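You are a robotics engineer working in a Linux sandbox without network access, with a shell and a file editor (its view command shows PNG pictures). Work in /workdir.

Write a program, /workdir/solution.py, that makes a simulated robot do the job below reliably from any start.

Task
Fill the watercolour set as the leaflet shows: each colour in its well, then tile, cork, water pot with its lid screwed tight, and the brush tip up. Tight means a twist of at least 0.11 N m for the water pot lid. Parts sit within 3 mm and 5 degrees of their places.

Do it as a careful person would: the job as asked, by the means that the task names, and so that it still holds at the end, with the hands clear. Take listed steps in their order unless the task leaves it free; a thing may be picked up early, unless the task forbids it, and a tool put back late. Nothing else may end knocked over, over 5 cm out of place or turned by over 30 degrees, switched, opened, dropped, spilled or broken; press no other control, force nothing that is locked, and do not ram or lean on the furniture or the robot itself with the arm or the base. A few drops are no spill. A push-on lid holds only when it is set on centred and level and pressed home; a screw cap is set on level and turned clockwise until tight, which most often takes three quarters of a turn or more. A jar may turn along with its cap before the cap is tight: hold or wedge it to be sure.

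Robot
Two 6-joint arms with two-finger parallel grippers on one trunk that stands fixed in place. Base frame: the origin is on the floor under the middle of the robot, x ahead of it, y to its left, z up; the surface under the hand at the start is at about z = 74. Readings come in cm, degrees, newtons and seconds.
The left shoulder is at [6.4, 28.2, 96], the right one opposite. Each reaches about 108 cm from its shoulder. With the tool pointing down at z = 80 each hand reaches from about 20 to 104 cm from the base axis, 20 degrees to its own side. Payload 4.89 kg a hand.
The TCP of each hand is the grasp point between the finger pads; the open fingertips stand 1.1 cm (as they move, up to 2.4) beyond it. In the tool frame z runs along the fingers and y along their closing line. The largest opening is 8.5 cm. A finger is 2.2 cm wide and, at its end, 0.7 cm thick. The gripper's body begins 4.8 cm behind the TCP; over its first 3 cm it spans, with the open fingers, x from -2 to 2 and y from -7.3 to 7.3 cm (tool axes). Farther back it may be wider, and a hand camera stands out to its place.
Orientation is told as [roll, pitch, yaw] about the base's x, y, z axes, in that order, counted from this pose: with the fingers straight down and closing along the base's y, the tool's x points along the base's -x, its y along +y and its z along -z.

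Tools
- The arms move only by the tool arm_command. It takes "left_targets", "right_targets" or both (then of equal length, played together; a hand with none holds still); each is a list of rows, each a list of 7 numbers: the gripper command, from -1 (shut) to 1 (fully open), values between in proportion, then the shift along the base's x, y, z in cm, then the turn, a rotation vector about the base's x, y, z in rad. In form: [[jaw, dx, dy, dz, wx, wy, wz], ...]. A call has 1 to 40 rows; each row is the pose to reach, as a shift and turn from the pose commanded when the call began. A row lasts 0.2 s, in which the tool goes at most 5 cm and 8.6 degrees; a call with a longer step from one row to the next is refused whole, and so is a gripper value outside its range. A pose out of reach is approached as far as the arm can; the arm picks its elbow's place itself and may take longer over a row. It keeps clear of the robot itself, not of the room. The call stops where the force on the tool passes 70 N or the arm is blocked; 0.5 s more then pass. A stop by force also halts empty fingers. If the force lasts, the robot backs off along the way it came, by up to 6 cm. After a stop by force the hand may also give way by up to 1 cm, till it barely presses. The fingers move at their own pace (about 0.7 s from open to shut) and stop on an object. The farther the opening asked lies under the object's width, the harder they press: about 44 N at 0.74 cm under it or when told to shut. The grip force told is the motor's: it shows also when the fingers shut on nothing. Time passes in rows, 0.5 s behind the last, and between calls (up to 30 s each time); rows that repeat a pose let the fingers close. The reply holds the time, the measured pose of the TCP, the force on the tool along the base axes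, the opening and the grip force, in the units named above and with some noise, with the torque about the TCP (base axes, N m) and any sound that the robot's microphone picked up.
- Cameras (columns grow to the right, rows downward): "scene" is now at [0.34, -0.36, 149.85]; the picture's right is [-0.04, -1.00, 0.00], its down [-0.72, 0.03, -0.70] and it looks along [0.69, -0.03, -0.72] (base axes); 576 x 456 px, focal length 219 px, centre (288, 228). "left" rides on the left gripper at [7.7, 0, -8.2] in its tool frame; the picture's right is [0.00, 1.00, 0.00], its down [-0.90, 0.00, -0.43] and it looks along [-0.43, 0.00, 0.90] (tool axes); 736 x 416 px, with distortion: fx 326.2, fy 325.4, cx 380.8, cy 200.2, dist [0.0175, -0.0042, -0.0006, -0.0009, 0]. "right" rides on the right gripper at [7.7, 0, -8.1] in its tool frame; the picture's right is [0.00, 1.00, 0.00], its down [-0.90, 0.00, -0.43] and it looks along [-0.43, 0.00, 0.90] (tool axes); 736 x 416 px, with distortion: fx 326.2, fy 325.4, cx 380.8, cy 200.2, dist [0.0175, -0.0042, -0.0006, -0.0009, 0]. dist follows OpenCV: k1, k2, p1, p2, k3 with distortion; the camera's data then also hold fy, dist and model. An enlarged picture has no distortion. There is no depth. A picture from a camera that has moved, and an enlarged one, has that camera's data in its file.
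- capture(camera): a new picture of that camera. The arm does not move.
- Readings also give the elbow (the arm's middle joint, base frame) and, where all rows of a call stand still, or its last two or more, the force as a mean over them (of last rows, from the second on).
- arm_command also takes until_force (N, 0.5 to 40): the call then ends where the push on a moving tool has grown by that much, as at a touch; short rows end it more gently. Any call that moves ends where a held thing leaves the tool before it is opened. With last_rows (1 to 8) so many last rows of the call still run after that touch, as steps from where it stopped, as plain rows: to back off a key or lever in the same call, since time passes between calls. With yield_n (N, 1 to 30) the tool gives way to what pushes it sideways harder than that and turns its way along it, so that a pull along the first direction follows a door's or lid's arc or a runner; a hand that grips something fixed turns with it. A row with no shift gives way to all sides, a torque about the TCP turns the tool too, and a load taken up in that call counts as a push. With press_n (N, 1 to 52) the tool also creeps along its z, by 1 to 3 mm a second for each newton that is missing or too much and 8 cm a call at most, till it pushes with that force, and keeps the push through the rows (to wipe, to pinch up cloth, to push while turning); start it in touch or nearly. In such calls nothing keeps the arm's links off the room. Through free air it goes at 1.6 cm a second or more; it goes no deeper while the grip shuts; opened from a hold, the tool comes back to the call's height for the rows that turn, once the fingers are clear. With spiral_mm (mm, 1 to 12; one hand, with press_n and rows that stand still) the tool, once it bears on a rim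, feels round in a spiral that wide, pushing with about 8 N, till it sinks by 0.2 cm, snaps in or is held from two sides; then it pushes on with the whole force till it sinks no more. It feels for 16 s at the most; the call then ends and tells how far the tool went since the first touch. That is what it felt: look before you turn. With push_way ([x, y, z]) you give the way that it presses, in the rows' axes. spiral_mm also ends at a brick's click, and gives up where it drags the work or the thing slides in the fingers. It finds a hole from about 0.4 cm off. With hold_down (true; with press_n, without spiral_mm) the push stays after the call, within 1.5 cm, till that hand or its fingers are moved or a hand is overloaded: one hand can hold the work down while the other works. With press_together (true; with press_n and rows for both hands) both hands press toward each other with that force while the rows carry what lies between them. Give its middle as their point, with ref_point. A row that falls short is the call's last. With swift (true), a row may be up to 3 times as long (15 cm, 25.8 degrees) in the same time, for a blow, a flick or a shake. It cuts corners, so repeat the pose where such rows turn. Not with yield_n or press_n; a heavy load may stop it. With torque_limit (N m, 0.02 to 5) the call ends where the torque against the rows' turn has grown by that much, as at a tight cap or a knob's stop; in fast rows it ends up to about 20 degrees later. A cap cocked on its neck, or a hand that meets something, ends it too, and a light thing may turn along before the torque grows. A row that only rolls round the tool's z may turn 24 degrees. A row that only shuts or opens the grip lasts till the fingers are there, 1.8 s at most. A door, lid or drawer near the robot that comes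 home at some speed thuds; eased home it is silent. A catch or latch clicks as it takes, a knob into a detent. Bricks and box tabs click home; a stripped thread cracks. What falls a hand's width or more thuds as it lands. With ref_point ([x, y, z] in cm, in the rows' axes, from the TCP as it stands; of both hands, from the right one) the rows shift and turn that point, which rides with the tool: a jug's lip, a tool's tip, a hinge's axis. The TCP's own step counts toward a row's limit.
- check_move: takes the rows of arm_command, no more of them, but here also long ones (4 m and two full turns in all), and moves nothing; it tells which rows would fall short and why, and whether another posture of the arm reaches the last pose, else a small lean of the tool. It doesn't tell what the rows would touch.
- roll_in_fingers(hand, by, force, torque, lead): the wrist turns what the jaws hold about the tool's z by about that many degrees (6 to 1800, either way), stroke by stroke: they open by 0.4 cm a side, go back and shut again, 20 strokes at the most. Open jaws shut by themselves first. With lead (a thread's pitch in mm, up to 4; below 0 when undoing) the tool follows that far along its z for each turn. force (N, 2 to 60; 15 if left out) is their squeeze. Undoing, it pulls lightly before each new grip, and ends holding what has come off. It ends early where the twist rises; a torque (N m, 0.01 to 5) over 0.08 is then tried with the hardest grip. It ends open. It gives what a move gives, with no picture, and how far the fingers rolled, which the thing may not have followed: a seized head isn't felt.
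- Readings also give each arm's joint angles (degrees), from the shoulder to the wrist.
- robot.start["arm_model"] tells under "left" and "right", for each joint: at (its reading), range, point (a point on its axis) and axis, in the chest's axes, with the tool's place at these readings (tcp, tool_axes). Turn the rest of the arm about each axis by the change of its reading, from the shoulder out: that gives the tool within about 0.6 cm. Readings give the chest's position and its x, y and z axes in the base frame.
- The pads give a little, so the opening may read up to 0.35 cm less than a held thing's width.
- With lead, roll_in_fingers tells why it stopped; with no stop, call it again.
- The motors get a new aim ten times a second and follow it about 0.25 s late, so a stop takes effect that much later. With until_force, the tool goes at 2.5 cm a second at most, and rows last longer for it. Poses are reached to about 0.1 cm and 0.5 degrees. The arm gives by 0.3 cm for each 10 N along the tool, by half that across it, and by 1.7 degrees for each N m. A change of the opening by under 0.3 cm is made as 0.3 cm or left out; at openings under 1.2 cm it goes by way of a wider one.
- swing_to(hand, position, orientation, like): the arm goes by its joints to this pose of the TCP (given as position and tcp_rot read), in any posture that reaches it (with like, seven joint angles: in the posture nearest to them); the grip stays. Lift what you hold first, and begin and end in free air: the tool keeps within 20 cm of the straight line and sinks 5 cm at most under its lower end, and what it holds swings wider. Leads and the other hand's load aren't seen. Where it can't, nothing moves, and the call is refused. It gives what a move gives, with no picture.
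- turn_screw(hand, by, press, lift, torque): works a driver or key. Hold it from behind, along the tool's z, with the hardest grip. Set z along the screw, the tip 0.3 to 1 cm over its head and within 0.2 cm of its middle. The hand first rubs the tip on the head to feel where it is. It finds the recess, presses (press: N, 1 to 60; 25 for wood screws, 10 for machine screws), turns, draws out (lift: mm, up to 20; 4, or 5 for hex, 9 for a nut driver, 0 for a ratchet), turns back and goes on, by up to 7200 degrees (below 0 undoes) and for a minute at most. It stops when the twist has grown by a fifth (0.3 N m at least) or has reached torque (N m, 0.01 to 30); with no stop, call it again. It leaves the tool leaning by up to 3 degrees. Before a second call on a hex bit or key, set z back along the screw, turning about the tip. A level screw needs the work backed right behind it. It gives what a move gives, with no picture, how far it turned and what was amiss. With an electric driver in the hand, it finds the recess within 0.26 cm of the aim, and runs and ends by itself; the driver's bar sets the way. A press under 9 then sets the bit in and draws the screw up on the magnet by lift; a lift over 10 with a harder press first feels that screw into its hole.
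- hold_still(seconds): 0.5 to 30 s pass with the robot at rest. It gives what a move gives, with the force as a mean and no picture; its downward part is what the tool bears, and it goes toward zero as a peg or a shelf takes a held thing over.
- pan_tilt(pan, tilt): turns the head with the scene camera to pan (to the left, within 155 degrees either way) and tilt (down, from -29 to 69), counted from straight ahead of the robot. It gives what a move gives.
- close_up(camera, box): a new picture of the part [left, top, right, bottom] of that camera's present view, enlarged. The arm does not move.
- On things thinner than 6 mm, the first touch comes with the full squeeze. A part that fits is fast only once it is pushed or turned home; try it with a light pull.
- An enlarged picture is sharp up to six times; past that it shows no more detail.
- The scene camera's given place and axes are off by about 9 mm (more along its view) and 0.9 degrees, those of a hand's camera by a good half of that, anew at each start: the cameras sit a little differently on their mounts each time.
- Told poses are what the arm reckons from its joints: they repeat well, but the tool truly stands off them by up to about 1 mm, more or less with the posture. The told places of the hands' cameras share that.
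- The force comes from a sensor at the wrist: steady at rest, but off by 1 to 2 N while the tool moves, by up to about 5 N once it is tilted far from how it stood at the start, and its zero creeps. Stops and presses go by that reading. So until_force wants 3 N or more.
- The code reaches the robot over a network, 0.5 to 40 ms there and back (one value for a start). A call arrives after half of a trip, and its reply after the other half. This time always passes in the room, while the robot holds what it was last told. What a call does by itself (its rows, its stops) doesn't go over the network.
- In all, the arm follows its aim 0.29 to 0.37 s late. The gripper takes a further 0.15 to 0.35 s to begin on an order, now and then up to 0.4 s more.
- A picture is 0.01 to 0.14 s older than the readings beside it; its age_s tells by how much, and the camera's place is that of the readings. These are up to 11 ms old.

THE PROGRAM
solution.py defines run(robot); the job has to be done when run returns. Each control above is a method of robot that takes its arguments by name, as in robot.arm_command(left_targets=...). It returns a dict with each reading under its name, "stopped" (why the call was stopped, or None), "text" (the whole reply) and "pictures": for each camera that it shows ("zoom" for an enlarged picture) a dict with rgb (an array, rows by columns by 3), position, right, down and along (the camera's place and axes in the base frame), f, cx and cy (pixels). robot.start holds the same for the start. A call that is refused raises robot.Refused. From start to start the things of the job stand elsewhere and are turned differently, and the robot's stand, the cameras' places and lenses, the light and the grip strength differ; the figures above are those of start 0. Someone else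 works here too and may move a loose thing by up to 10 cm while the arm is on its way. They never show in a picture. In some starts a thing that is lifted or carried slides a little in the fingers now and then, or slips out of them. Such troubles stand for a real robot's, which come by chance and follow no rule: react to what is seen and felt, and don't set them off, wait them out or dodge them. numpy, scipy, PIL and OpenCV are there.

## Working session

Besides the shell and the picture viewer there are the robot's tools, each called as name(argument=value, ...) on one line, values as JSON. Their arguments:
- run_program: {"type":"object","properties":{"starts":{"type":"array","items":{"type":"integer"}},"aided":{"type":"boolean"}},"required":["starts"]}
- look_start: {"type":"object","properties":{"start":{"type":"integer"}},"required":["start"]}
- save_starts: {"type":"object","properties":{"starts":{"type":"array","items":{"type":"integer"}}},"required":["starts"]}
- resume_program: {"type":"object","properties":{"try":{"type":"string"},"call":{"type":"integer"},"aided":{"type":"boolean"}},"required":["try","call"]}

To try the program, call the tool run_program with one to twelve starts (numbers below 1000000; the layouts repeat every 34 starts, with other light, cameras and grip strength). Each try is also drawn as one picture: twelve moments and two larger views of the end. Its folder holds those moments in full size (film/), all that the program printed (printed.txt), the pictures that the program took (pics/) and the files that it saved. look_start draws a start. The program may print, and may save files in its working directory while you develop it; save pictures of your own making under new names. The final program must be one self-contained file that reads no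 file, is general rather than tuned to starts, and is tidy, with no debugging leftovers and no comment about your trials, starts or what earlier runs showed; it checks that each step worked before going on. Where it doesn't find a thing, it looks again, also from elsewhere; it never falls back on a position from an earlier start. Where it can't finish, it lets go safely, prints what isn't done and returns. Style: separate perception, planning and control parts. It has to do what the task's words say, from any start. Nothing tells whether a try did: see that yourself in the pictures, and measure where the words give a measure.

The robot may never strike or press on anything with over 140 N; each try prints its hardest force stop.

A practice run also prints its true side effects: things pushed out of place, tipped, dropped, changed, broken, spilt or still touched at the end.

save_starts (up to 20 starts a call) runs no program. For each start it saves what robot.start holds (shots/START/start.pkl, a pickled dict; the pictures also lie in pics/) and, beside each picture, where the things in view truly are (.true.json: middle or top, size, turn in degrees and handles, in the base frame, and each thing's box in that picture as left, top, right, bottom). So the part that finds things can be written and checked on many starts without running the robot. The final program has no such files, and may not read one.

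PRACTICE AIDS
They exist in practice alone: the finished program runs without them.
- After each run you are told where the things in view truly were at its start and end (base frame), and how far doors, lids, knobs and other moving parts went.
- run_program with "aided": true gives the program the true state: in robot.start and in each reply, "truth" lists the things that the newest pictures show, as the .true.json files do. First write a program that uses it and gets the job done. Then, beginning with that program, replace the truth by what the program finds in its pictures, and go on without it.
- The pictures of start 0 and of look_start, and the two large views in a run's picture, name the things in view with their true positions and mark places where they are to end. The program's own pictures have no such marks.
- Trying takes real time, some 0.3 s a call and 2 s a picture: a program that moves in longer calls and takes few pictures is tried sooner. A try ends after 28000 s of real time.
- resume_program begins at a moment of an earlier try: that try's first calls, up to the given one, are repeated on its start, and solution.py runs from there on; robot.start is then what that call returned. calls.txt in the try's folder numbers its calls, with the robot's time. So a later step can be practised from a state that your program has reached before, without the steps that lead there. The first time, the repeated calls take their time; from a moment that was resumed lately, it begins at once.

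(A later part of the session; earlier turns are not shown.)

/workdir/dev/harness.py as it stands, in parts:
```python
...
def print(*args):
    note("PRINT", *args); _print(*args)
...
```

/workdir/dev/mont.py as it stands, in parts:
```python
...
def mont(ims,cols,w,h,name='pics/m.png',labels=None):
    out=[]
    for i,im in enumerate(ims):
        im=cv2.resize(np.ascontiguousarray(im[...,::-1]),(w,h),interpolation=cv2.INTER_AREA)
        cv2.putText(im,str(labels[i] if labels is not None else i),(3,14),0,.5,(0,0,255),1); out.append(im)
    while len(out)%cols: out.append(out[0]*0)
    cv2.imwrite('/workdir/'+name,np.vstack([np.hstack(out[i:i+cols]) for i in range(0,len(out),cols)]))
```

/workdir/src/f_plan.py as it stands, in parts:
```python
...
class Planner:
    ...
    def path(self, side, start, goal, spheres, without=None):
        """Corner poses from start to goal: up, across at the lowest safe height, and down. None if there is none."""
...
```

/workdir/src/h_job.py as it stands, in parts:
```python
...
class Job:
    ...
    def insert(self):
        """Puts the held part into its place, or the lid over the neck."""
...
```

```bash
cd /workdir; ls runs/025_start1030/pics | grep png | sort -n | tail -150 | head -50 | tr '\n' ' '; cat dev/mont.py; cat src/h_job.py
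```

```text
386_right.png 388_zoom.png 390_zoom.png 392_zoom.png 396_scene.png 397_zoom.png 398_zoom.png 399_zoom.png 400_zoom.png 401_zoom.png 402_zoom.png 404_zoom.png 406_zoom.png 408_zoom.png 416_scene.png 417_zoom.png 418_zoom.png 419_zoom.png 420_zoom.png 421_zoom.png 422_zoom.png 424_zoom.png 427_zoom.png 429_zoom.png 431_zoom.png 433_zoom.png 436_scene.png 437_zoom.png 438_zoom.png 439_zoom.png 440_zoom.png 441_zoom.png 442_zoom.png 444_zoom.png 446_zoom.png 449_scene.png 450_zoom.png 451_zoom.png 452_zoom.png 453_zoom.png 454_zoom.png 455_zoom.png 457_zoom.png 459_zoom.png 462_scene.png 463_zoom.png 464_zoom.png 465_zoom.png 466_zoom.png 467_zoom.png import cv2, numpy as np
def mont(ims,cols,w,h,name='pics/m.png',labels=None):
    out=[]
    for i,im in enumerate(ims):
        im=cv2.resize(np.ascontiguousarray(im[...,::-1]),(w,h),interpolation=cv2.INTER_AREA)
        cv2.putText(im,str(labels[i] if labels is not None else i),(3,14),0,.5,(0,0,255),1); out.append(im)
    while len(out)%cols: out.append(out[0]*0)
    cv2.imwrite('/workdir/'+name,np.vstack([np.hstack(out[i:i+cols]) for i in range(0,len(out),cols)]))

# --------------------------------------------------------------------------------------
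# Control: the job, step by step
# --------------------------------------------------------------------------------------

SWEEP = ((10, 0), (10, 19), (10, 38), (-8, 38), (-8, 19), (-8, 0), (-8, -19), (10, -19), (10, -38), (-8, -38),
         (-26, -38), (-26, -19), (-26, 0), (-26, 19), (-26, 38))


class Load:
    """A part in a hand: its pose in the tool frame, and its width between the pads, now and once it lies square."""

    def __init__(self, side, thing, name, in_hand, width, narrowest):
        self.side, self.thing, self.name, self.shape = side, thing, name, thing.shape
        self.in_hand, self.width, self.narrowest = in_hand, width, narrowest

    def tool_for(self, pose):
        return pose @ inverse(self.in_hand)


class Job:
    """Runs the leaflet's steps. One arm works at a time; the other waits at the side."""

    def __init__(self, robot):
        self.rig = Rig(robot)
        self.place = self.planner = self.load = self.working = None
        self.setbacks = 0

    # Moving about

    def parking_pose(self, side):
        outward = self.rig.linkages[side].outward
        return pose_of((36, 54 * outward, 108), turn(Z, 20 * outward) @ TOOL_DOWN)

    def park(self):
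        side = self.working
        if side:
            try:
                self.travel(side, self.parking_pose(side))
            except Setback:
                self.rig.lift(side, 12)
                self.rig.move(side, [self.parking_pose(side)], stride=3.0)
            self.working = None

    def travel(self, side, goal, opening=None):
        """Takes a hand, with what it holds, to a pose."""
        if self.working != side:
            self.park()
        self.working = side
        rig, load = self.rig, self.load
        if load:
            spheres = np.vstack([hand_spheres(load.width), load_spheres(load.shape, load.in_hand)])
        else:
            spheres = hand_spheres(max(rig.opening(side), opening or 0))
        corners = self.planner.path(side, rig.aims[side], goal, spheres, load and load.thing)
        if corners is None:
            raise Setback("there is no free path")
        stopped = rig.move(side, corners, opening, 3.5 if load else 4.5)
        if stopped or gap_between(rig.tool(side), goal)[0] > 0.6:
            raise Setback(f"the hand didn't arrive ({stopped})")

    # Getting to know the workplace

    def start(self):
        rig = self.rig
        for side in SIDES:
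            rig.move(side, [self.parking_pose(side)])
        self.working = None
        self.place = Workplace(*self.find_set())
        self.planner = Planner(rig.linkages, rig.cameras, self.place)
        rig.face(self.place.board[:3, 3] - 10 * X)
        overview = self.overview()
        self.calibrate(overview)
        self.take_stock(overview)
        self.search(STEPS)

    def find_set(self):
        """Rough poses of the board and the holder; the head looks round till it sees them."""
        for azimuth in (0, -35, 35, -70, 70):
            centre = turn(Z, azimuth) @ (72, 0, HOLDER_TOP)
            self.rig.face(centre)
            view = self.rig.panorama(Box(pose_of(centre, turn(Z, azimuth)), (33, 66, 0)).corners(), 650)
            holder = holder_as_told(view, centre, (28, 45), range(0, 360, 3))
            under = holder.pose[:3, 3] - Z * HOLDER_SIZE[2]
            board = find_slab(view, BOARD, under, (12, 28), np.arange(-45, 45, 1.5) + azimuth)
            note("find_set", holder.support, board.support)
            if holder.support > 0.6 and board.support > 0.4:
                return levelled(board.pose, HOLDER_TOP - HOLDER_SIZE[2]), levelled(holder.pose, HOLDER_TOP)
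        raise Setback("the holder isn't in sight")

    def overview(self):
        area = Box.between((-40, -52, 0), (26, 52, 2)).moved(self.place.board)
        return self.rig.panorama(area.corners(), 1250)

    def calibrate(self, overview):
        """Finds how the cameras sit on their mounts, from views of the holder."""
        rig, place = self.rig, self.place
        views = [overview]
        for side in SIDES:
            for tool in self.planner.calibration_views(side):
                self.travel(side, tool)
                views.append(rig.look_at(side, HOLDER.body.moved(place.holder).grown(-2 * (X + Y)), most=1.5))
        headings = heading(place.holder) + np.arange(-45, 46, 3)
        seen = [(view, holder_as_told(view, place.holder[:3, 3], (13, 13), headings)) for view in views]
        note("calibration", [round(fit.support, 2) for _, fit in seen])
        seen = [(view, fit) for view, fit in seen if fit.support > 0.6]
        if {view.camera for view, _ in seen} != set(rig.mounts):
            raise Setback("a camera doesn't show the holder")
        holder, mounts = calibrate(*zip(*seen), levelled(seen[-1][1].pose))
        rig.mounts.update(mounts)
        place.move_holder(holder)
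        overview.pose = overview.told @ rig.mounts["scene"]
        level = holder[2, 3] - HOLDER_SIZE[2]
        headings = heading(place.board) + np.arange(-3, 4)
        board = find_slab(overview, BOARD, np.r_[place.board[:2, 3], level], (4, 4), headings).pose
        place.board = pose_of(overview.at_height(overview.project(board[:3, 3]), level), turn(Z, heading(board)))
        note("holder", holder[:3, 3], heading(holder), "board", place.board[:3, 3], heading(place.board))

    def take_stock(self, view):
        """Brings the list of things up to date from an overview. Seated parts are doubted only at the end,
        as till then a part that has slipped may lie over them."""
        place, finished = self.place, not self.undone()
        place.clutter, place.unnamed = find_clutter(view, place.board), []
        for thing in list(place.things):
            if not thing.seated_as and place.support_of(thing, view) < 0.55:
                note("gone", thing)
                place.things.remove(thing)
            elif finished and place.support_of(thing, view) < 0.4:
                note("gone", thing, thing.seated_as)
                thing.seated_as = None
        self.add_sightings(view)

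    def add_sightings(self, view):
        place, things = self.place, []
        seated = [thing.shape.body.moved(thing.pose).grown(0.1) for thing in place.things
                  if thing.seated_as and thing.shape is not POT and place.support_of(thing, view) > 0.6]
        for sighting in detect(view, [shape for shape in KINDS if place.wanted(shape)], place.ground, seated=seated):
            things.append(Thing(sighting.shape, sighting.pose, sighting.support))
            things[-1].note_paint(view, close=False)
        place.add(things)
        note("seen", [(name, thing, thing.support, thing.misfit(name)) for name, thing in place.naming().items() if thing in things])
        note("dropped", [(thing, thing.support) for thing in things if thing in place.unnamed], "explained", len(seated), sum(bool(t.seated_as) for t in place.things))

    def survey(self):
        """Looks over the whole workplace again, with the arms out of the way."""
        self.park()
        view = self.overview()
        self.refind_holder(view)
        self.take_stock(view)

    def refind_holder(self, view):
        """Follows the holder if a picture shows that it has been moved."""
        place = self.place
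        slab, level = place.filled_holder(), place.holder[2, 3]
        here = fit_pose(slab, place.holder, [view], 0.3, leeway(0.3, 0.2, spin=1.0, rise=0.05))
        if here.support < 0.7:
            rough = find_slab(view, slab, place.holder[:3, 3], (14, 14), heading(place.holder) + np.arange(-60, 61, 3))
            there = fit_pose(slab, levelled(rough.pose, level), [view], 0.7, leeway(1.0, 0.2, spin=3.0, rise=0.05))
            note("refind holder", here.support, there.support, there.pose[:3, 3])
            here = there if there.support > here.support + 0.1 else here
        if here.support > 0.55 and max(gap_between(here.pose, place.holder)) > 0.3:
            place.move_holder(here.pose)

    def look_down(self, point):
        """Looks for parts around a point with a hand's camera, after each setback from another side."""
        side_on = turn(Z, 110 * self.setbacks) @ X
        options = [(strain + 1.5 * (side != self.working) + 3 * direction @ side_on, side, tool) for side in SIDES
                   for tool, direction, strain in self.planner.viewpoints(side, point, (32,), (12, 28), (-30, 0, 30))]
        if options:
            _, side, tool = min(options, key=lambda option: option[0])
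            self.travel(side, tool, MAX_OPENING)
            self.add_sightings(self.rig.look_at(side, Box(pose_of(point), (11, 16, 1))))

    def search(self, names):
        """Looks closely at doubtful sightings, and over the whole workplace, till the named parts are found."""
        place = self.place
        spots = [place.holder[:3, 3]] + [carry(place.board, (x, y, 0)) for x, y in SWEEP]
        while spots and place.missing(names):
            missing = place.missing(names)
            doubtful = [thing for name, thing in place.naming().items() if name in missing and thing.doubts < 2]
            if doubtful:
                self.inspect(doubtful[0], *self.planner.nearest_arm(doubtful[0]))
            else:
                self.look_down(spots.pop(0))

    # Taking a part

    def inspect(self, thing, side, tool):
        """Measures a part from two directions; tells the pictures that it used, or None if the part isn't there."""
        place, views = self.place, []
        for viewpoint in self.planner.inspection_views(side, thing, tool):
            self.travel(side, viewpoint, MAX_OPENING)
            views.append(self.rig.look_at(side, thing.shape.body.moved(thing.pose).grown(2.2), most=3.0))
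        fit = measure_part(thing.shape, thing.pose, views, place.ground, place.screens_around(thing))
        note("inspect", thing, fit.supports, Thing(thing.shape, fit.pose, 0))
        faint = len(fit.supports) < 2 or min(fit.supports) < 0.3 or fit.support < 0.6 - 0.05 * min(thing.doubts, 3)
        if faint or place.is_seated(thing.shape, fit.pose):
            place.refute(thing)
            return None
        thing.pose, thing.support, thing.inspected = fit.pose, 1.0, True
        for view in views:
            thing.note_paint(view, close=True)
        note("colours", sorted((round(thing.misfit(name)), name) for name in PAINTS)[:2])
        return views

    def grasp(self, thing, name, transfer, views):
        """Closes the fingers on a part, after a last look from just above it."""
        rig, side, shape, grip = self.rig, transfer.side, thing.shape, transfer.grip
        self.travel(side, transfer.tool @ pose_of(-Z * STAND_OFF), transfer.opening)
        view = rig.look_at(side, shape.body.moved(thing.pose).grown(1.0), most=2.0)
        screens = self.place.screens_around(thing)
        views = [other for other in views if other.camera == side] + [view]
        fit = fit_pose(shape, thing.pose, views, 0.2, leeway(0.1, 0.5), screens)
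        last = fit_pose(shape, fit.pose, [view], 0.2, leeway(0.1, 0.2, spin=1.0, rise=0.02), screens)
        note("last look", fit.supports, last.support, step_between(thing.pose, last.pose))
        if last.support < 0.45:
            raise Setback("the part isn't where it was measured")
        tool = nearest_likeness(shape, last.pose, thing.pose) @ inverse(thing.pose) @ transfer.tool
        thing.pose = tool @ inverse(grip.pose)
        thing.note_paint(view, close=True)
        if self.place.naming().get(name) is not thing:
            raise Setback("the pan shows another paint from close by")
        if rig.move(side, [tool @ pose_of(-Z * (STAND_OFF - 0.5)), tool], stride=0.5, until_force=6.0):
            raise Setback("a finger touched something on the way down")
        rig.set_jaws(side, grip.width - SQUEEZE)
        note("gripped", rig.opening(side), grip.width, rig.readings[side + "_grasp_force"], step_between(tool, rig.tool(side)))
        width = float(np.clip(rig.opening(side), grip.width, grip.span))
        if not -0.45 < rig.opening(side) - width < 0.3:
            rig.set_jaws(side, transfer.opening)
            raise Setback("the fingers didn't close on the part")
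        turned = grip.skew * (grip.span - width) / max(grip.span - grip.width, 1e-6)
        middle = pose_of(shape.body.pose[:3, 3])
        in_hand = inverse(rig.tool(side)) @ thing.pose @ nudged(middle, np.r_[0, 0, 0, turned]) @ inverse(middle)
        in_hand[1, 3] -= middle_of(shape, in_hand)[1]
        self.load = Load(side, thing, name, in_hand, width, grip.width)
        rig.held_width[side] = width

    def holding(self):
        load = self.load
        return load is not None and load.narrowest - 0.45 < self.rig.opening(load.side) < load.width + 0.3

    def check_hold(self):
        if not self.holding():
            raise Setback("the part has slipped out")

    def measure_load(self, view):
        """Finds how the part sits in the fingers; tells whether the picture shows that."""
        self.check_hold()
        load, tool = self.load, self.rig.tool_in(view)
        holder = HOLDER.body.moved(self.place.holder).grown(-0.05)
        fit = fit_in_hand(load.shape, tool, load.in_hand, Z * (fingertip(load.width) - 0.6), view, [holder])
        note("in hand", fit.supports, step_between(load.in_hand, inverse(tool) @ fit.pose))
        if fit.support > 0.45:
            load.in_hand = nearest_likeness(load.shape, inverse(tool) @ fit.pose, load.in_hand)
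        load.thing.pose = tool @ load.in_hand
        return fit.support > 0.45

    # Putting a part down

    def let_go(self, room):
        """Opens the fingers and draws the hand back."""
        rig, load = self.rig, self.load
        load.thing.pose = rig.tool(load.side) @ load.in_hand
        rig.set_jaws(load.side, load.width + room)
        self.load, rig.held_width[load.side] = None, None
        rig.draw_back(load.side, STAND_OFF)

    def set_down(self, ups):
        """Sets the held part down on free, flat ground, with one of some axes up."""
        rig, load = self.rig, self.load
        stop = self.planner.resting_stop(load, ups)
        if stop is None:
            raise Setback("there is no room to set the part down")
        note("stop", stop)
        self.travel(load.side, load.tool_for(shifted(stop, 1.5 * Z)))
        self.measure_load(rig.look(load.side))
        rig.move(load.side, [load.tool_for(shifted(stop, -0.3 * Z))], stride=0.15, settle=1, until_force=4.0)
        self.let_go(1.2)

    def put_aside(self):
        """Sets the held part down on free ground, or failing that on whatever is under it."""
        rig, load = self.rig, self.load
        up = up_axis(rig.tool(load.side) @ load.in_hand)
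        try:
            rig.lift(load.side, 1.5)
            self.set_down([X] if load.shape is BRUSH else [Z] if up[2] > 0 else [Z, up])
        except Setback as setback:
            print(f"{load.name}: {setback}")
        if self.holding():
            rig.move(load.side, [shifted(rig.aims[load.side], -15 * Z)], stride=0.4, until_force=4.0)
            self.let_go(1.2)

    # Putting a part into its place

    def measure_holder(self, view):
        place = self.place
        screens = [box.grown(0.25) for thing in place.things for box in thing.boxes()
                   if not thing.seated_as and np.linalg.norm(thing.pose[:3, 3] - place.holder[:3, 3]) < 28]
        fit = follow_slab(place.filled_holder(), place.holder, view, screens)
        note("holder", fit.supports, step_between(place.holder, fit.pose))
        if fit.support < 0.5:
            raise Setback("the holder isn't where it was")
        place.move_holder(fit.pose)

    def sight(self):
        """Measures the held part and its place in one picture."""
        load, place = self.load, self.place
        view = self.rig.look(load.side)
        if not self.measure_load(view):
            raise Setback("the part doesn't show in the fingers")
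        self.measure_holder(view)
        if load.name == "lid":
            pot = place.seated("pot")
            screens = [box.grown(0.15) for box in load.thing.boxes()] + place.screens_around(pot)
            fit = fit_pose(POT, pot.pose, [view], 0.15, leeway(0.1, 0.2, spin=1.0, rise=0.02), screens)
            note("pot", fit.supports, step_between(pot.pose, fit.pose))
            if fit.support < 0.4:
                raise Setback("the pot isn't where it was")
            pot.pose = fit.pose

    def tool_over_seat(self, spin, height):
        return self.load.tool_for(shifted(self.place.seat(self.load.name) @ spin, height * Z))

    def line_up(self, spin):
        """Holds the part over its seat, till a picture shows it nearly in line."""
        height = depth_of(self.load.name) + 1.0
        for _ in range(3):
            goal = self.tool_over_seat(spin, height)
            if gap_between(self.rig.tool(self.load.side), goal)[0] > 2.5:
                self.travel(self.load.side, goal)
            elif self.rig.move(self.load.side, [goal], stride=0.6):
                raise Setback("the part can't be lined up")
            self.sight()
            distance, angle = gap_between(goal, self.tool_over_seat(spin, height))
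            if distance < 0.2 and angle < 2.0:
                return

    def lower(self, spin):
        """Lowers the part by touch and tells whether it went in. On the rim it is pushed, then felt round with."""
        rig, side, depth = self.rig, self.load.side, depth_of(self.load.name)
        seated = self.tool_over_seat(spin, 0)

        def on_rim():
            self.check_hold()
            return rig.tool(side)[2, 3] - seated[2, 3] > min(0.6 * depth, 0.7)

        way = [shifted(seated, height * Z) for height in (depth + 0.6, -0.3)]
        rig.move(side, way, stride=0.12, settle=1, until_force=4.0)
        note("down", rig.force(side), step_between(seated, rig.tool(side)))
        for search in ({}, {"spiral_mm": 3.0}):
            if on_rim():
                rig.move(side, [], settle=15, press_n=8.0, push_way=[0.0, 0.0, -1.0], **search)
                note("spiral", search, rig.force(side), step_between(seated, rig.tool(side)))
        return not on_rim()

    def insert(self):
        """Puts the held part into its place, or the lid over the neck."""
        spin = self.planner.seat_for(self.load)
        if spin is None:
            raise Setback("the grip doesn't suit the place")
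        for _ in range(3):
            self.line_up(spin)
            if self.lower(spin):
                return
            self.rig.lift(self.load.side, 0.8)
        raise Setback("the part doesn't go into its place")

    def check_seat(self, thing, name, side):
        """Looks whether a part that was let go of sits in its place."""
        place, view = self.place, self.rig.look(side)
        self.measure_holder(view)
        seat = nearest_likeness(thing.shape, place.seat(name), thing.pose)
        screens = place.screens_around(thing)
        held = fit_pose(thing.shape, seat, [view], 0.15, leeway(0.1, 0.3, spin=1.5, rise=0.03), screens)
        free = fit_pose(thing.shape, seat, [view], 0.5, leeway(0.4, 8.0), screens)
        fit = free if free.support > held.support + 0.15 else held
        thing.pose = nearest_likeness(thing.shape, fit.pose, seat)
        note("seated", name, held.support, free.support, step_between(seat, held.pose), step_between(seat, free.pose))
        if fit.support < 0.6 or not place.sits(thing, name):
            raise Setback("the part doesn't sit in its place")
        thing.seated_as = name

    # The lid

    def turn_lid(self, degrees, pace, **options):
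        """Turns the tool clockwise about the lid's middle."""
        side = self.load.side
        centre = pose_of((self.rig.aims[side] @ self.load.in_hand)[:3, 3])
        count = max(1, int(abs(degrees) / pace))
        turns = [centre @ pose_of(rotation=turn(Z, -angle)) @ inverse(centre)
                 for angle in np.linspace(0, degrees, count + 1)[1:]]
        return self.rig.follow(side, [motion @ self.rig.aims[side] for motion in turns + turns[-1:]], **options)

    def regrip_lid(self):
        """Opens the fingers, turns the wrist back and takes the lid again, centred and at the same height."""
        rig, load = self.rig, self.load
        side, linkage = load.side, rig.linkages[load.side]
        lid = rig.tool(side) @ load.in_hand
        position = lid[:3, 3] + Z * (LID_GRIP_HEIGHT + 0.1 + fingertip(load.width))
        rig.set_jaws(side, load.width + 1.2)
        rig.move(side, [linkage.with_spin(position, -Z, -LID_STROKE)])
        rig.set_jaws(side, load.width - SQUEEZE)
        self.check_hold()
        load.in_hand = inverse(rig.tool(side)) @ lid

    def tighten(self, zero):
        """Turns the lid on a degree at a time, pressing the holder down; tells whether it comes to bear the twist."""
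        side, twists = self.load.side, [0.0] * 3
        for _ in range(18):
            self.turn_lid(1.0, 1.0, press_n=3 * LID_PRESS)
            twists.append(self.rig.twist(side) - zero)
            note("twist", twists[-1], self.rig.force(side), self.rig.tool(side))
            if twists[-1] > 1.9 * LID_TWIST or np.mean(twists[-3:]) > 1.6 * LID_TWIST:
                note("held twist", twists[-3:])
                return True
        return False

    def screw_lid(self):
        """Turns the lid clockwise under a light push, stroke by stroke, till it is tight."""
        rig, side = self.rig, self.load.side
        zero = rig.twist(side)
        for _ in range(24):
            room = LID_STROKE - rig.linkages[side].spin(rig.tool(side))
            if room < 20:
                self.regrip_lid()
                zero = rig.twist(side)
            else:
                snug = self.turn_lid(min(room - 12, 115), 3.0, press_n=LID_PRESS, torque_limit=0.8 * LID_TWIST)
                if snug and self.tighten(zero):
                    return
            note("stroke", rig.tool(side), rig.force(side), rig.twist(side) - zero)
            self.check_hold()
        raise Setback("the lid doesn't get tight")

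    # The whole job

    def choose(self, name):
        """Finds and measures the named part: the thing, its next move and the pictures. None if it proves another."""
        place, planner = self.place, self.planner
        self.search([name])
        thing = place.naming().get(name)
        if thing is None:
            raise Setback("the part isn't in sight")
        transfer = planner.transfer(thing, name, self.working)
        side, tool = (transfer.side, transfer.tool) if transfer else planner.nearest_arm(thing)
        views = self.inspect(thing, side, tool)
        if views is None:
            raise Setback("the part isn't where it was seen")
        if place.naming().get(name) is not thing:
            return None
        rival = place.rival(name)
        if rival:
            note("PRINT rival", rival)
            self.inspect(rival, *planner.nearest_arm(rival))
            return None
        if thing.misfit(name) > 25 + 5 * thing.doubts:
            place.refute(thing)
            raise Setback("the pan doesn't show that paint")
        if name != "lid" and place.sits(thing, name):
            thing.seated_as = name
            return None
        transfer = planner.transfer(thing, name, side)
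        if transfer is None:
            raise Setback("no grip on the part is free")
        note("transfer", name, transfer.side, transfer.cost, transfer.opening, transfer.grip.width, transfer.tool, transfer.up, transfer.grip.skew)
        return thing, transfer, views

    def advance(self, name):
        """Brings the named part one move nearer to its place."""
        choice = self.choose(name)
        if choice is None:
            return
        thing, transfer, views = choice
        on_pot = name == "lid" and gap_between(thing.pose, self.place.seat(name))[0] < 0.7
        try:
            self.grasp(thing, name, transfer, views)
        except Setback:
            self.place.shunned.append(transfer.tool)
            raise
        if not on_pot:
            if self.rig.lift(transfer.side, 1.5):
                raise Setback("the part didn't come up")
            if transfer.up is not None:
                self.set_down([transfer.up])
                return
            self.insert()
        if name == "lid":
            self.screw_lid()
        self.let_go(RELEASE)
        self.check_seat(thing, name, transfer.side)

    def clear_hands(self):
        """Sets down what is still held and draws the hand back."""
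        rig, load = self.rig, self.load
        if self.holding():
            if load.name == "lid" and gap_between(rig.tool(load.side) @ load.in_hand, self.place.seat("lid"))[0] < 0.6:
                self.let_go(1.2)
            else:
                self.put_aside()
        if self.load:
            self.place.things.remove(load.thing)
            self.load, rig.held_width[load.side] = None, None
            rig.set_jaws(load.side, load.width + RELEASE)
        if self.working:
            rig.draw_back(self.working, 2.0)

    def retire(self):
        """Lets go of what is held and takes the hand out of the way, as far as the robot can."""
        for step in (self.clear_hands, self.park):
            try:
                step()
            except Setback as setback:
                print(f"While letting go: {setback}")

    def undone(self):
        return [name for name in STEPS if not (self.place and self.place.seated(name))]

    def prepare(self):
        for _ in range(3):
            try:
                return self.start()
            except Setback as setback:
                print(f"{setback}; starting again")
        raise Setback("the set can't be made out")

    def fill(self):
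        """Always works on the first step that isn't done, and looks over the whole set at the end."""
        self.prepare()
        tries = dict.fromkeys(STEPS, 0)
        while self.undone():
            name = self.undone()[0]
            tries[name] += 1
            if tries[name] > ATTEMPTS:
                raise Setback(f"{name} doesn't get into its place")
            try:
                self.advance(name)
                if not self.undone():
                    self.survey()
            except Setback as setback:
                print(f"{name}: {setback}; looking again")
                self.setbacks += 1
                self.clear_hands()
                self.survey()


def run(robot):
    job = Job(robot)
    try:
        job.fill()
    except Setback as setback:
        print(f"Giving up: {setback}")
        job.retire()
    print("Not done: " + ", ".join(job.undone()) if job.undone() else "The set is filled.")
```

```bash
cd /workdir && cat src/f_plan.py
```

```text
def fingertip(opening):
    """How far the fingertips stand beyond the TCP; they swing forward as they close."""
    return np.sqrt(5.75 ** 2 - (opening / 2 - 0.57) ** 2) - 3.3


def finger_screens(opening, margin):
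    """Boxes in the tool frame that cover the fingers as the cameras see them."""
    tip, half = fingertip(opening), opening / 2
    return [box for sign in (-1, 1) for box in (
        Box.between((-1.25, sign * (half - margin), tip + 0.15), (1.25, sign * (half + 1.55), tip - 4)),
        Box.between((-2.0, sign * (half - 0.3), tip - 3.9), (2.0, sign * (half + 3.5), -9)))]


@functools.lru_cache(maxsize=256)
def hand_spheres(opening):
    """Spheres (x, y, z, radius) in the tool frame that cover the gripper, with room to spare away from the fingers."""
    tip, half = fingertip(opening), opening / 2
    spheres = []
    for sign in (-1, 1):
        for x, back in itertools.product((-1.05, -0.5, 0, 0.5, 1.05), (0, 0.6, 1.3, 2.2, 3.2)):
            thickness = 0.75 if back < 0.5 or abs(x) > 1 else 1.3
            spheres += [(x, sign * half, tip - back, 0.05), (x, sign * (half + thickness), tip - back, 0.05)]
        knuckle = np.linspace((half + 2.3, tip - 4.6), (5.8 + 0.2 * half, -7 - 0.35 * half), 4)
        spheres += [(x, sign * y, z, 1.2) for x in (-1.1, 1.1) for y, z in knuckle]
        spheres += [(0, sign * 2.3, z, 2.5) for z in (-6.8, -9)] + [(-4.3, sign, z, 2.0) for z in (-9, -11)]
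    spheres += [(0, 0, z, 4.4) for z in (-13, -16.5, -20)] + [(8.4, 0, -9.6, 2.6), (5.3, 0, -11, 1.6)]
    return np.array(spheres)


def load_spheres(shape, in_hand):
    """Spheres in the tool frame on the outline of a held part."""
    grid = np.array(list(itertools.product(np.linspace(-1, 1, 3), np.linspace(-1, 1, 3), np.linspace(-1, 1, 5))))
    points = carry(in_hand @ shape.body.pose, grid * shape.body.half)
    return np.column_stack([points, np.zeros(len(points))])


class Obstacles:
    """Many boxes, for quick tests of clearance."""

    def __init__(self, boxes):
        self.centres = np.array([box.pose[:3, 3] for box in boxes])
        self.axes = np.array([box.pose[:3, :3] for box in boxes])
        self.halves = np.array([box.half for box in boxes])

    def clearance(self, spheres):
        excess = np.abs((spheres[None, :, :3] - self.centres[:, None]) @ self.axes) - self.halves[:, None]
        distance = np.sqrt((np.maximum(excess, 0) ** 2).sum(axis=2)) + np.minimum(excess.max(axis=2), 0)
        return (distance - spheres[:, 3]).min()


class Grip:
    """A way to hold a part: the tool's pose in the part's frame, the width between the pads, and how awkward it is.

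    A skewed grip closes askew to the part's sides, so it has to span more, and turns the part as it closes.
    """

    def __init__(self, tips, closing, approach, width, cost=0.0, skew=np.zeros(3)):
        rotation = np.column_stack([np.cross(closing, approach), closing, approach])
        self.pose = pose_of(tips - approach * fingertip(width), rotation)
        self.width, self.cost, self.skew = width, cost, skew
        angle = np.linalg.norm(skew)
        self.span = width / np.cos(angle) + 3.2 * np.tan(angle)


def block_grip(shape, closing, approach, floors, slide=0.0, skew=np.zeros(3)):
    """A grip over a part's middle whose fingertips stay above floors, given as (normal, height over that face)."""
    width, twist = np.abs(closing) @ shape.size, Rotation.from_rotvec(skew)
    closing, approach = twist.apply([closing, approach])
    across = np.cross(closing, approach)
    tips = shape.body.pose[:3, 3] + slide * across
    for normal, height in floors:
        face = shape.body.pose[:3, 3] @ normal - np.abs(normal) @ shape.body.half
        tips = tips + normal * (face + height + 1.05 * abs(across @ normal) - tips @ normal)
    return Grip(tips, closing, approach, width, 2 * abs(slide) + 10 * np.linalg.norm(skew), skew)


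def seating_grips(shape):
    """Grips with which a part can be put into its place."""
    if shape is BRUSH:
        for angle, depth in itertools.product((56, 51), (0.9, 0.4, -0.2)):
            approach = turn(Y, angle) @ -Z
            yield Grip(Z * 3.6 + approach * depth, Y, approach, shape.size[0], 3 * (0.9 - depth) + (56 - angle) / 3)
        return
    heights = {LID: (LID_GRIP_HEIGHT,), POT: (1.1, 2.0), CORK: (0.9, 1.4)}.get(shape, (0.45, 0.8))
    for closing, height in itertools.product((Y, X) if shape.folds == 2 else (Y,), heights):
        for pitch in (0,) if shape is LID else (0, 8, -8, 16, -16):
            if np.abs(closing) @ shape.size < 7:
                grip = block_grip(shape, closing, turn(closing, pitch) @ -Z, [(Z, height)])
                grip.cost = abs(pitch) / 6 + 0.5 * (closing is X) + 1.5 * (height > heights[0])
                yield grip


def moving_grips(shape, up, new_up, skews=(0,), rise=0.0):
    """Grips for moving a part that lies with one axis up to where it lies with another; `rise` sets them higher."""
    skews = [np.radians(skew) * up for skew in skews]
    if up @ new_up < 0.5:
        closing = np.cross(up, new_up)
        for angle, skew in itertools.product((45, 38, 52), skews) if np.abs(closing) @ shape.size < 7 else ():
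            yield block_grip(shape, closing, turn(closing, angle) @ -up, [(up, 0.25), (new_up, 0.25)], skew=skew)
        return
    height = 0.12 if shape is BRUSH else max(0.4, np.abs(up) @ shape.size - (2.0 if shape is POT else 0.9))
    closings = [axis for axis in (X, Y, Z) if abs(axis @ up) < 0.5 and axis @ shape.size < 7]
    slides = (1.3, 2.8) if shape is BRUSH else (0, 0.7, -0.7)
    closings = closings[:1] if shape.folds > 2 and abs(up[2]) > 0.5 else closings
    for closing, sign, pitch, slide, skew in itertools.product(closings, (1, -1), range(-55, 56, 11), slides, skews):
        floor = up, height * np.cos(np.radians(pitch)) ** 2 + rise
        yield block_grip(shape, sign * closing, turn(closing, pitch) @ -up, [floor], slide * sign, skew)


def fingers_first(name, grip_pose, width):
    """How far over its seat a part still is when the fingertips are about to meet the holder."""
    lowest = carry(grip_pose, [(x, 0, fingertip(width)) for x in (-1.05, 1.05)])[:, 2].min()
    return 0.0 if name == "lid" else float(np.clip(depth_of(name) + 0.12 - lowest, 0, 0.5))


def up_axis(pose):
    """The axis of a part that points upward most."""
    index = np.abs(pose[2, :3]).argmax()
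    return np.eye(3)[index] * np.sign(pose[2, index])


def x_side_up(pose):
    """The pose of a lying round part, rolled so that its x axis points upward."""
    across = unit(np.cross(pose[:3, 2], Z))
    return pose_of(pose[:3, 3], np.column_stack([np.cross(across, pose[:3, 2]), across, pose[:3, 2]]))


def handled_as(shape, pose):
    """The like poses of a part that its grips can be laid on."""
    if up_axis(pose)[2] != 0:
        return likenesses(shape, pose)
    if isinstance(shape, Round):
        return [x_side_up(pose) @ pose_of(rotation=turn(Z, roll)) for roll in (0, -15, 15, -30, 30)]
    return [pose]


class Transfer:
    """One arm's move of a part: its grip, the jaws' opening, and the axis to be up at a stop (None: to its place)."""

    def __init__(self, side, tool, grip, opening, cost):
        self.side, self.tool, self.grip, self.opening, self.cost = side, tool, grip, opening, cost
        self.up = None


class Planner:
    """Chooses viewpoints, grips, stops on the table and paths."""

    def __init__(self, linkages, cameras, place):
        self.linkages, self.cameras, self.place = linkages, cameras, place

    def clearance(self, side, tool, spheres, obstacles):
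        moved = np.column_stack([carry(tool, spheres[:, :3]), spheres[:, 3]])
        return obstacles.clearance(np.vstack([moved, self.linkages[side].wrist_spheres(tool)]))

    def strain(self, side, tool, openings, obstacles, reserve=0.8):
        """The cost of working at a tool pose, coming along the tool and leaving upward; infinite if impossible."""
        linkage = self.linkages[side]
        backed = tool @ pose_of(-Z * STAND_OFF)
        slack = min(linkage.slack(pose) for pose in (tool, backed, shifted(tool, 6 * Z)))
        if slack < reserve or tool[2, 2] > -0.45:
            return np.inf
        clearance = np.inf
        for pose, opening in [(tool, opening) for opening in openings] + [(backed, openings[0])]:
            clearance = min(clearance, self.clearance(side, pose, hand_spheres(opening), obstacles))
            if clearance < 0:
                return np.inf
        posture = angle_between(tool[:3, 2], -Z) / 12 + abs(linkage.spin(tool)) / 60 + 2 / slack
        return posture + 4 * max(0, 0.3 - clearance)

    def best_tool(self, side, poses, grip_pose, openings, obstacles, reserve=0.8):
        """The least strain, with its tool pose, of a grip on any of several poses of a part."""
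        options = []
        for tool in (pose @ grip_pose for pose in poses):
            strain = self.strain(side, tool, openings, obstacles, reserve)
            gaps = [gap_between(tool, bad) for bad in self.place.shunned] if np.isfinite(strain) else []
            options.append((strain + 4 * sum(distance < 1.5 and angle < 25 for distance, angle in gaps), tool))
        return min(options, key=lambda option: option[0], default=(np.inf, None))

    def pickup(self, side, poses, grip, obstacles):
        """The best way for one arm to take a part, in any of its like poses, with a grip; or None."""
        for room, extra in ((1.8, 0.0), (1.1, 1.0), (0.7, 3.0)):
            opening = min(grip.span + room, MAX_OPENING)
            cost, tool = self.best_tool(side, poses, grip.pose, (opening, grip.width), obstacles)
            if np.isfinite(cost):
                return Transfer(side, tool, grip, opening, cost + extra + grip.cost)
        return None

    def seatings(self, name, obstacles, preferred=None):
        """Each arm and grip with which the named part can be put into its place, with the cost, cheapest first."""
        shape, found = SHAPES[name], []
        seats = likenesses(shape, self.place.seat(name))
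        for side, grip in itertools.product(self.linkages, seating_grips(shape)):
            raised = [shifted(seat, fingers_first(name, grip.pose, grip.width) * Z) for seat in seats]
            cost, _ = self.best_tool(side, raised, grip.pose, (grip.width + RELEASE,), obstacles)
            if np.isfinite(cost):
                found.append((cost + 0.8 * (side != preferred), side, grip))
        return sorted(found, key=lambda seating: seating[0] + seating[2].cost)

    def direct(self, shape, pose, seatings, obstacles):
        """The cheapest transfer straight from a pose into the place, or None."""
        best = None
        for cost, side, grip in seatings if shape is BRUSH or pose[2, 2] > 0.75 else ():
            if best and cost + grip.cost > best.cost:
                break
            transfer = self.pickup(side, handled_as(shape, pose), grip, obstacles)
            if transfer:
                transfer.cost += cost
                best = transfer if not best or transfer.cost < best.cost else best
        return best

    def stops(self, shape, up, near, obstacles_above):
        """Poses in which a part can be set down with an axis up on free, flat ground; the nearest first."""
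        board, spots = self.place.board, []
        for x, y in itertools.product(np.arange(-34, 11, 4.0), np.arange(-36, 37, 4.0)):
            point = carry(board, (x, y, 0))
            room = np.linalg.norm(shape.size) / 2 + 1.0
            if abs(x + BOARD_SIZE[0] / 2) > room and abs(y) + room < BOARD_SIZE[1] / 2:
                point[2] = board[2, 3] if x > -BOARD_SIZE[0] / 2 else self.place.table_height
                free = obstacles_above.clearance(np.array([[*point[:2], point[2] + 1.0, room]]))
                if free > 2.0:
                    spots.append((np.linalg.norm(point - near) + 3 * max(0, 6 - free), point))
        for _, point in sorted(spots, key=lambda spot: spot[0])[:60]:
            for angle in (0, 90, 180, 270, 45, 135, 225, 315):
                rotation = turn(Z, heading(board) + angle) @ align(up, Z)
                middle = point + Z * sag_of(shape, rotation)
                yield pose_of(middle - rotation @ shape.body.pose[:3, 3], rotation)

    def transfer(self, thing, name, preferred):
        """The next move of a part: into its place if one arm can do that, else to a stop that brings it nearer."""
        obstacles = Obstacles(self.place.obstacles(without=thing))
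        seatings = self.seatings(name, obstacles, preferred)
        best = self.direct(thing.shape, thing.pose, seatings, obstacles)
        if best or not seatings:
            return best
        poses = handled_as(thing.shape, thing.pose)
        up = up_axis(poses[0])
        onward = [up] if thing.shape is BRUSH else [Y, -Y] if up[2] < 0 else [Z]
        askew = (15, -15, 30, -30)
        for new_ups, *manner in ((onward,), ([up],), ([up], (0,), 0.4), ([up], askew), ([up], askew, 0.4)):
            for side, new_up in itertools.product(self.linkages, new_ups):
                grips = moving_grips(thing.shape, up, new_up, *manner)
                pickups = [self.pickup(side, poses, grip, obstacles) for grip in grips]
                for pickup in sorted(filter(None, pickups), key=lambda pickup: pickup.cost)[:4]:
                    cost, _ = self.stop_for(thing, name, side, pickup.grip.pose, pickup.grip.span, [new_up], seatings)
                    pickup.cost, pickup.up = pickup.cost + cost, new_up
                    if np.isfinite(cost) and (best is None or pickup.cost < best.cost):
                        best = pickup
                    if cost < DEAD_END:
                        break
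            if best:
                return best
        return None

    def stop_for(self, thing, name, side, grip_pose, width, ups, seatings=None, give=0.0):
        """The cost and pose of the best stop for a part held with a grip; one that leads straight on is preferred."""
        shape = thing.shape
        boxes = self.place.obstacles(without=thing)
        obstacles, lenient = Obstacles(boxes), Obstacles([box.grown(-give) for box in boxes])
        boxes += [box for other in self.place.unnamed for box in other.boxes()]
        standing = Obstacles([box for box in boxes if box.corners()[:, 2].max() > self.place.board[2, 3] + 0.2])
        seatings = self.seatings(name, obstacles) if seatings is None else seatings
        near = (self.place.seat(name)[:3, 3] + thing.pose[:3, 3]) / 2
        options = []
        for up in ups:
            costs = ((self.strain(side, stop @ grip_pose, (width + 1.2,), lenient), stop)
                     for stop in self.stops(shape, up, near, standing))
            good = 0
            for cost, stop in itertools.islice((pair for pair in costs if np.isfinite(pair[0])), 100):
                onward = self.direct(shape, stop, seatings, obstacles)
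                detour = np.linalg.norm(stop[:3, 3] - near) / 15
                options.append((cost + (onward.cost if onward else DEAD_END) + detour, stop))
                good += bool(onward) or (up[2] == 0 and shape is not BRUSH)
                if good >= 12:
                    break
        return min(options, key=lambda option: option[0], default=(np.inf, None))

    def resting_stop(self, load, ups):
        """Where a held part can be set down, as it is held, with one of some axes up; or None."""
        return self.stop_for(load.thing, load.name, load.side, inverse(load.in_hand), load.width, ups, give=GIVE)[1]

    def seat_for(self, load):
        """Which of the like poses of its place suits a held part, as a turn in the place's frame; None if none does."""
        obstacles = Obstacles([box.grown(-GIVE) for box in self.place.obstacles(without=load.thing)])
        seat = self.place.seat(load.name)
        seats = likenesses(load.shape, seat)
        if load.shape is LID:
            seats = [like for like in seats if self.linkages[load.side].spin(load.tool_for(like)) < 30 - LID_STROKE]
        raised = [shifted(like, fingers_first(load.name, inverse(load.in_hand), load.width) * Z) for like in seats]
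        cost, tool = self.best_tool(load.side, raised, inverse(load.in_hand), (load.width + RELEASE,), obstacles, 0.35)
        return pose_of(rotation=seat[:3, :3].T @ (tool @ load.in_hand)[:3, :3]) if np.isfinite(cost) else None

    def nearest_arm(self, thing):
        """The arm that reaches a thing most easily, and a tool pose over it."""
        tool = pose_of(thing.pose[:3, 3], TOOL_DOWN)
        return max(self.linkages, key=lambda side: self.linkages[side].slack(tool)), tool

    def viewpoint(self, side, target, distance, direction, yaw):
        """The tool pose from which the hand camera sees a target from a direction, clear of the fingers."""
        camera = self.cameras[side]
        sight = camera[:3, :3] @ unit((0, -0.17, 1))
        rotation = turn(Z, yaw) @ TOOL_DOWN
        rotation = align(rotation @ sight, -direction) @ rotation
        return pose_of(target + distance * direction - rotation @ camera[:3, 3], rotation)

    def viewpoints(self, side, target, distances, leans, yaws):
        """All the viewpoints on a target that an arm can take, each with its direction and its strain."""
        obstacles, spheres = Obstacles(self.place.obstacles()), hand_spheres(MAX_OPENING)
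        linkage, found = self.linkages[side], []
        for distance, lean, azimuth, yaw in itertools.product(distances, leans, range(0, 360, 30), yaws):
            direction = turn(Z, azimuth) @ turn(Y, lean) @ Z
            tool = self.viewpoint(side, target, distance, direction, yaw)
            tilt = angle_between(tool[:3, 2], -Z)
            if tilt < 50 and linkage.slack(tool) > 1.5 and self.clearance(side, tool, spheres, obstacles) > 1.5:
                strain = tilt / 20 + abs(linkage.spin(tool)) / 90 + (distance - distances[0]) / 8
                found.append((tool, direction, strain))
        return found

    def calibration_views(self, side, count=5):
        """Viewpoints on the holder that differ as much as they can in the hand's orientation."""
        options = self.viewpoints(side, self.place.holder[:3, 3], (30, 38), (10, 24, 38), (-100, -50, 0, 50, 100))
        chosen = [min(options, key=lambda option: option[2])[0]] if options else []

        def novelty(option):
            tool, _, strain = option
            return min(gap_between(tool, other)[1] + 2.5 * angle_between(tool[2, :3], other[2, :3])
                       for other in chosen) - 10 * strain

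        while chosen and len(chosen) < count:
            chosen.append(max(options, key=novelty)[0])
        return sorted(chosen, key=self.linkages[side].spin)

    def inspection_views(self, side, thing, tool):
        """Two viewpoints on a part from different directions, not far from the tool pose that will take it."""
        middle, yaw = middle_of(thing.shape, thing.pose), heading(tool) - 180
        yaws = (0, -40, 40) if tool[2, 2] > -0.8 else (yaw, (yaw + 180) % 360 / 2 - 90, 0)
        yaws = np.add(yaws, 50 * thing.doubts * (-1) ** thing.doubts)
        options = self.viewpoints(side, middle, (21, 28), (15, 28, 42), yaws)
        top = thing.pose[:3, 2]
        lying = abs(top[2]) < 0.6 and thing.shape is not BRUSH

        def cost(pair):
            (_, first, first_strain), (_, second, second_strain) = pair
            if lying:
                sight = 12 * max(0, 0.4 - first @ top) + 12 * max(0, 0.4 + second @ top)
            else:
                sight = sum(max(0, angle_between(way, Z if top[2] < 0.6 else top) - 35) / 10 for way in (first, second))
            return first_strain + second_strain + sight + max(0, 40 - angle_between(first, second)) / 4

        options = sorted(options, key=lambda option: option[2])[:70]
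        pair = min(itertools.permutations(options, 2), key=cost, default=())
        return sorted((option[0] for option in pair), key=lambda view: -gap_between(view, tool)[1])

    def path(self, side, start, goal, spheres, without=None):
        """Corner poses from start to goal: up, across at the lowest safe height, and down. None if there is none."""
        linkage, obstacles = self.linkages[side], Obstacles(self.place.obstacles(without))
        far = np.linalg.norm((goal - start)[:2, 3]) > 5

        def raised(pose, level):
            lowest = (carry(pose, spheres[:, :3])[:, 2] - spheres[:, 3]).min()
            return shifted(pose, Z * max(0.0, level - lowest))

        first = self.place.board[2, 3] + (POT.height + 0.8 if far else 1.0)
        for margin, pull, rise in itertools.product((0.6, 0.0), (0, 12), (0, 1.2, 2.5, 4, 6, 9, 13, 18)):
            corners = [raised(start, first + rise), raised(goal, first + rise)]
            if pull:
                halfway = linkage.between(*corners, 0.5)
                inward = unit((linkage.base - halfway[:3, 3]) * (1, 1, 0))
                corners.insert(1, raised(shifted(halfway, pull * inward), first + rise))
            poses = corners[:1] + [pose for leg in zip(corners, corners[1:]) for pose in linkage.steps(*leg, 2.0)]
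            if all(linkage.slack(pose, spare=3) > 0.2 and self.clearance(side, pose, spheres, obstacles) > margin
                   for pose in poses):
                return corners + [goal]
        return None
```

```bash
cd /workdir && python3 - <<'E'
import sys,cv2
sys.path.insert(0,'dev')
from mont import mont
import glob
fs=sorted(glob.glob('runs/025_start1030/pics/*.png'),key=lambda f:int(f.split('/')[-1].split('_')[0]))
sel=[f for f in fs if 355<=int(f.split('/')[-1].split('_')[0])<=409 and 'scene' not in f]
print([f.split('/')[-1] for f in sel])
sel=[f for f in sel if cv2.imread(f).shape[1]/cv2.imread(f).shape[0]>0]
ims=[cv2.imread(f)[...,::-1] for f in sel]
mont(ims,5,380,250,labels=[f.split('/')[-1][:3] for f in sel])
E
```

```text
['386_right.png', '388_zoom.png', '390_zoom.png', '392_zoom.png', '397_zoom.png', '398_zoom.png', '399_zoom.png', '400_zoom.png', '401_zoom.png', '402_zoom.png', '404_zoom.png', '406_zoom.png', '408_zoom.png']
```

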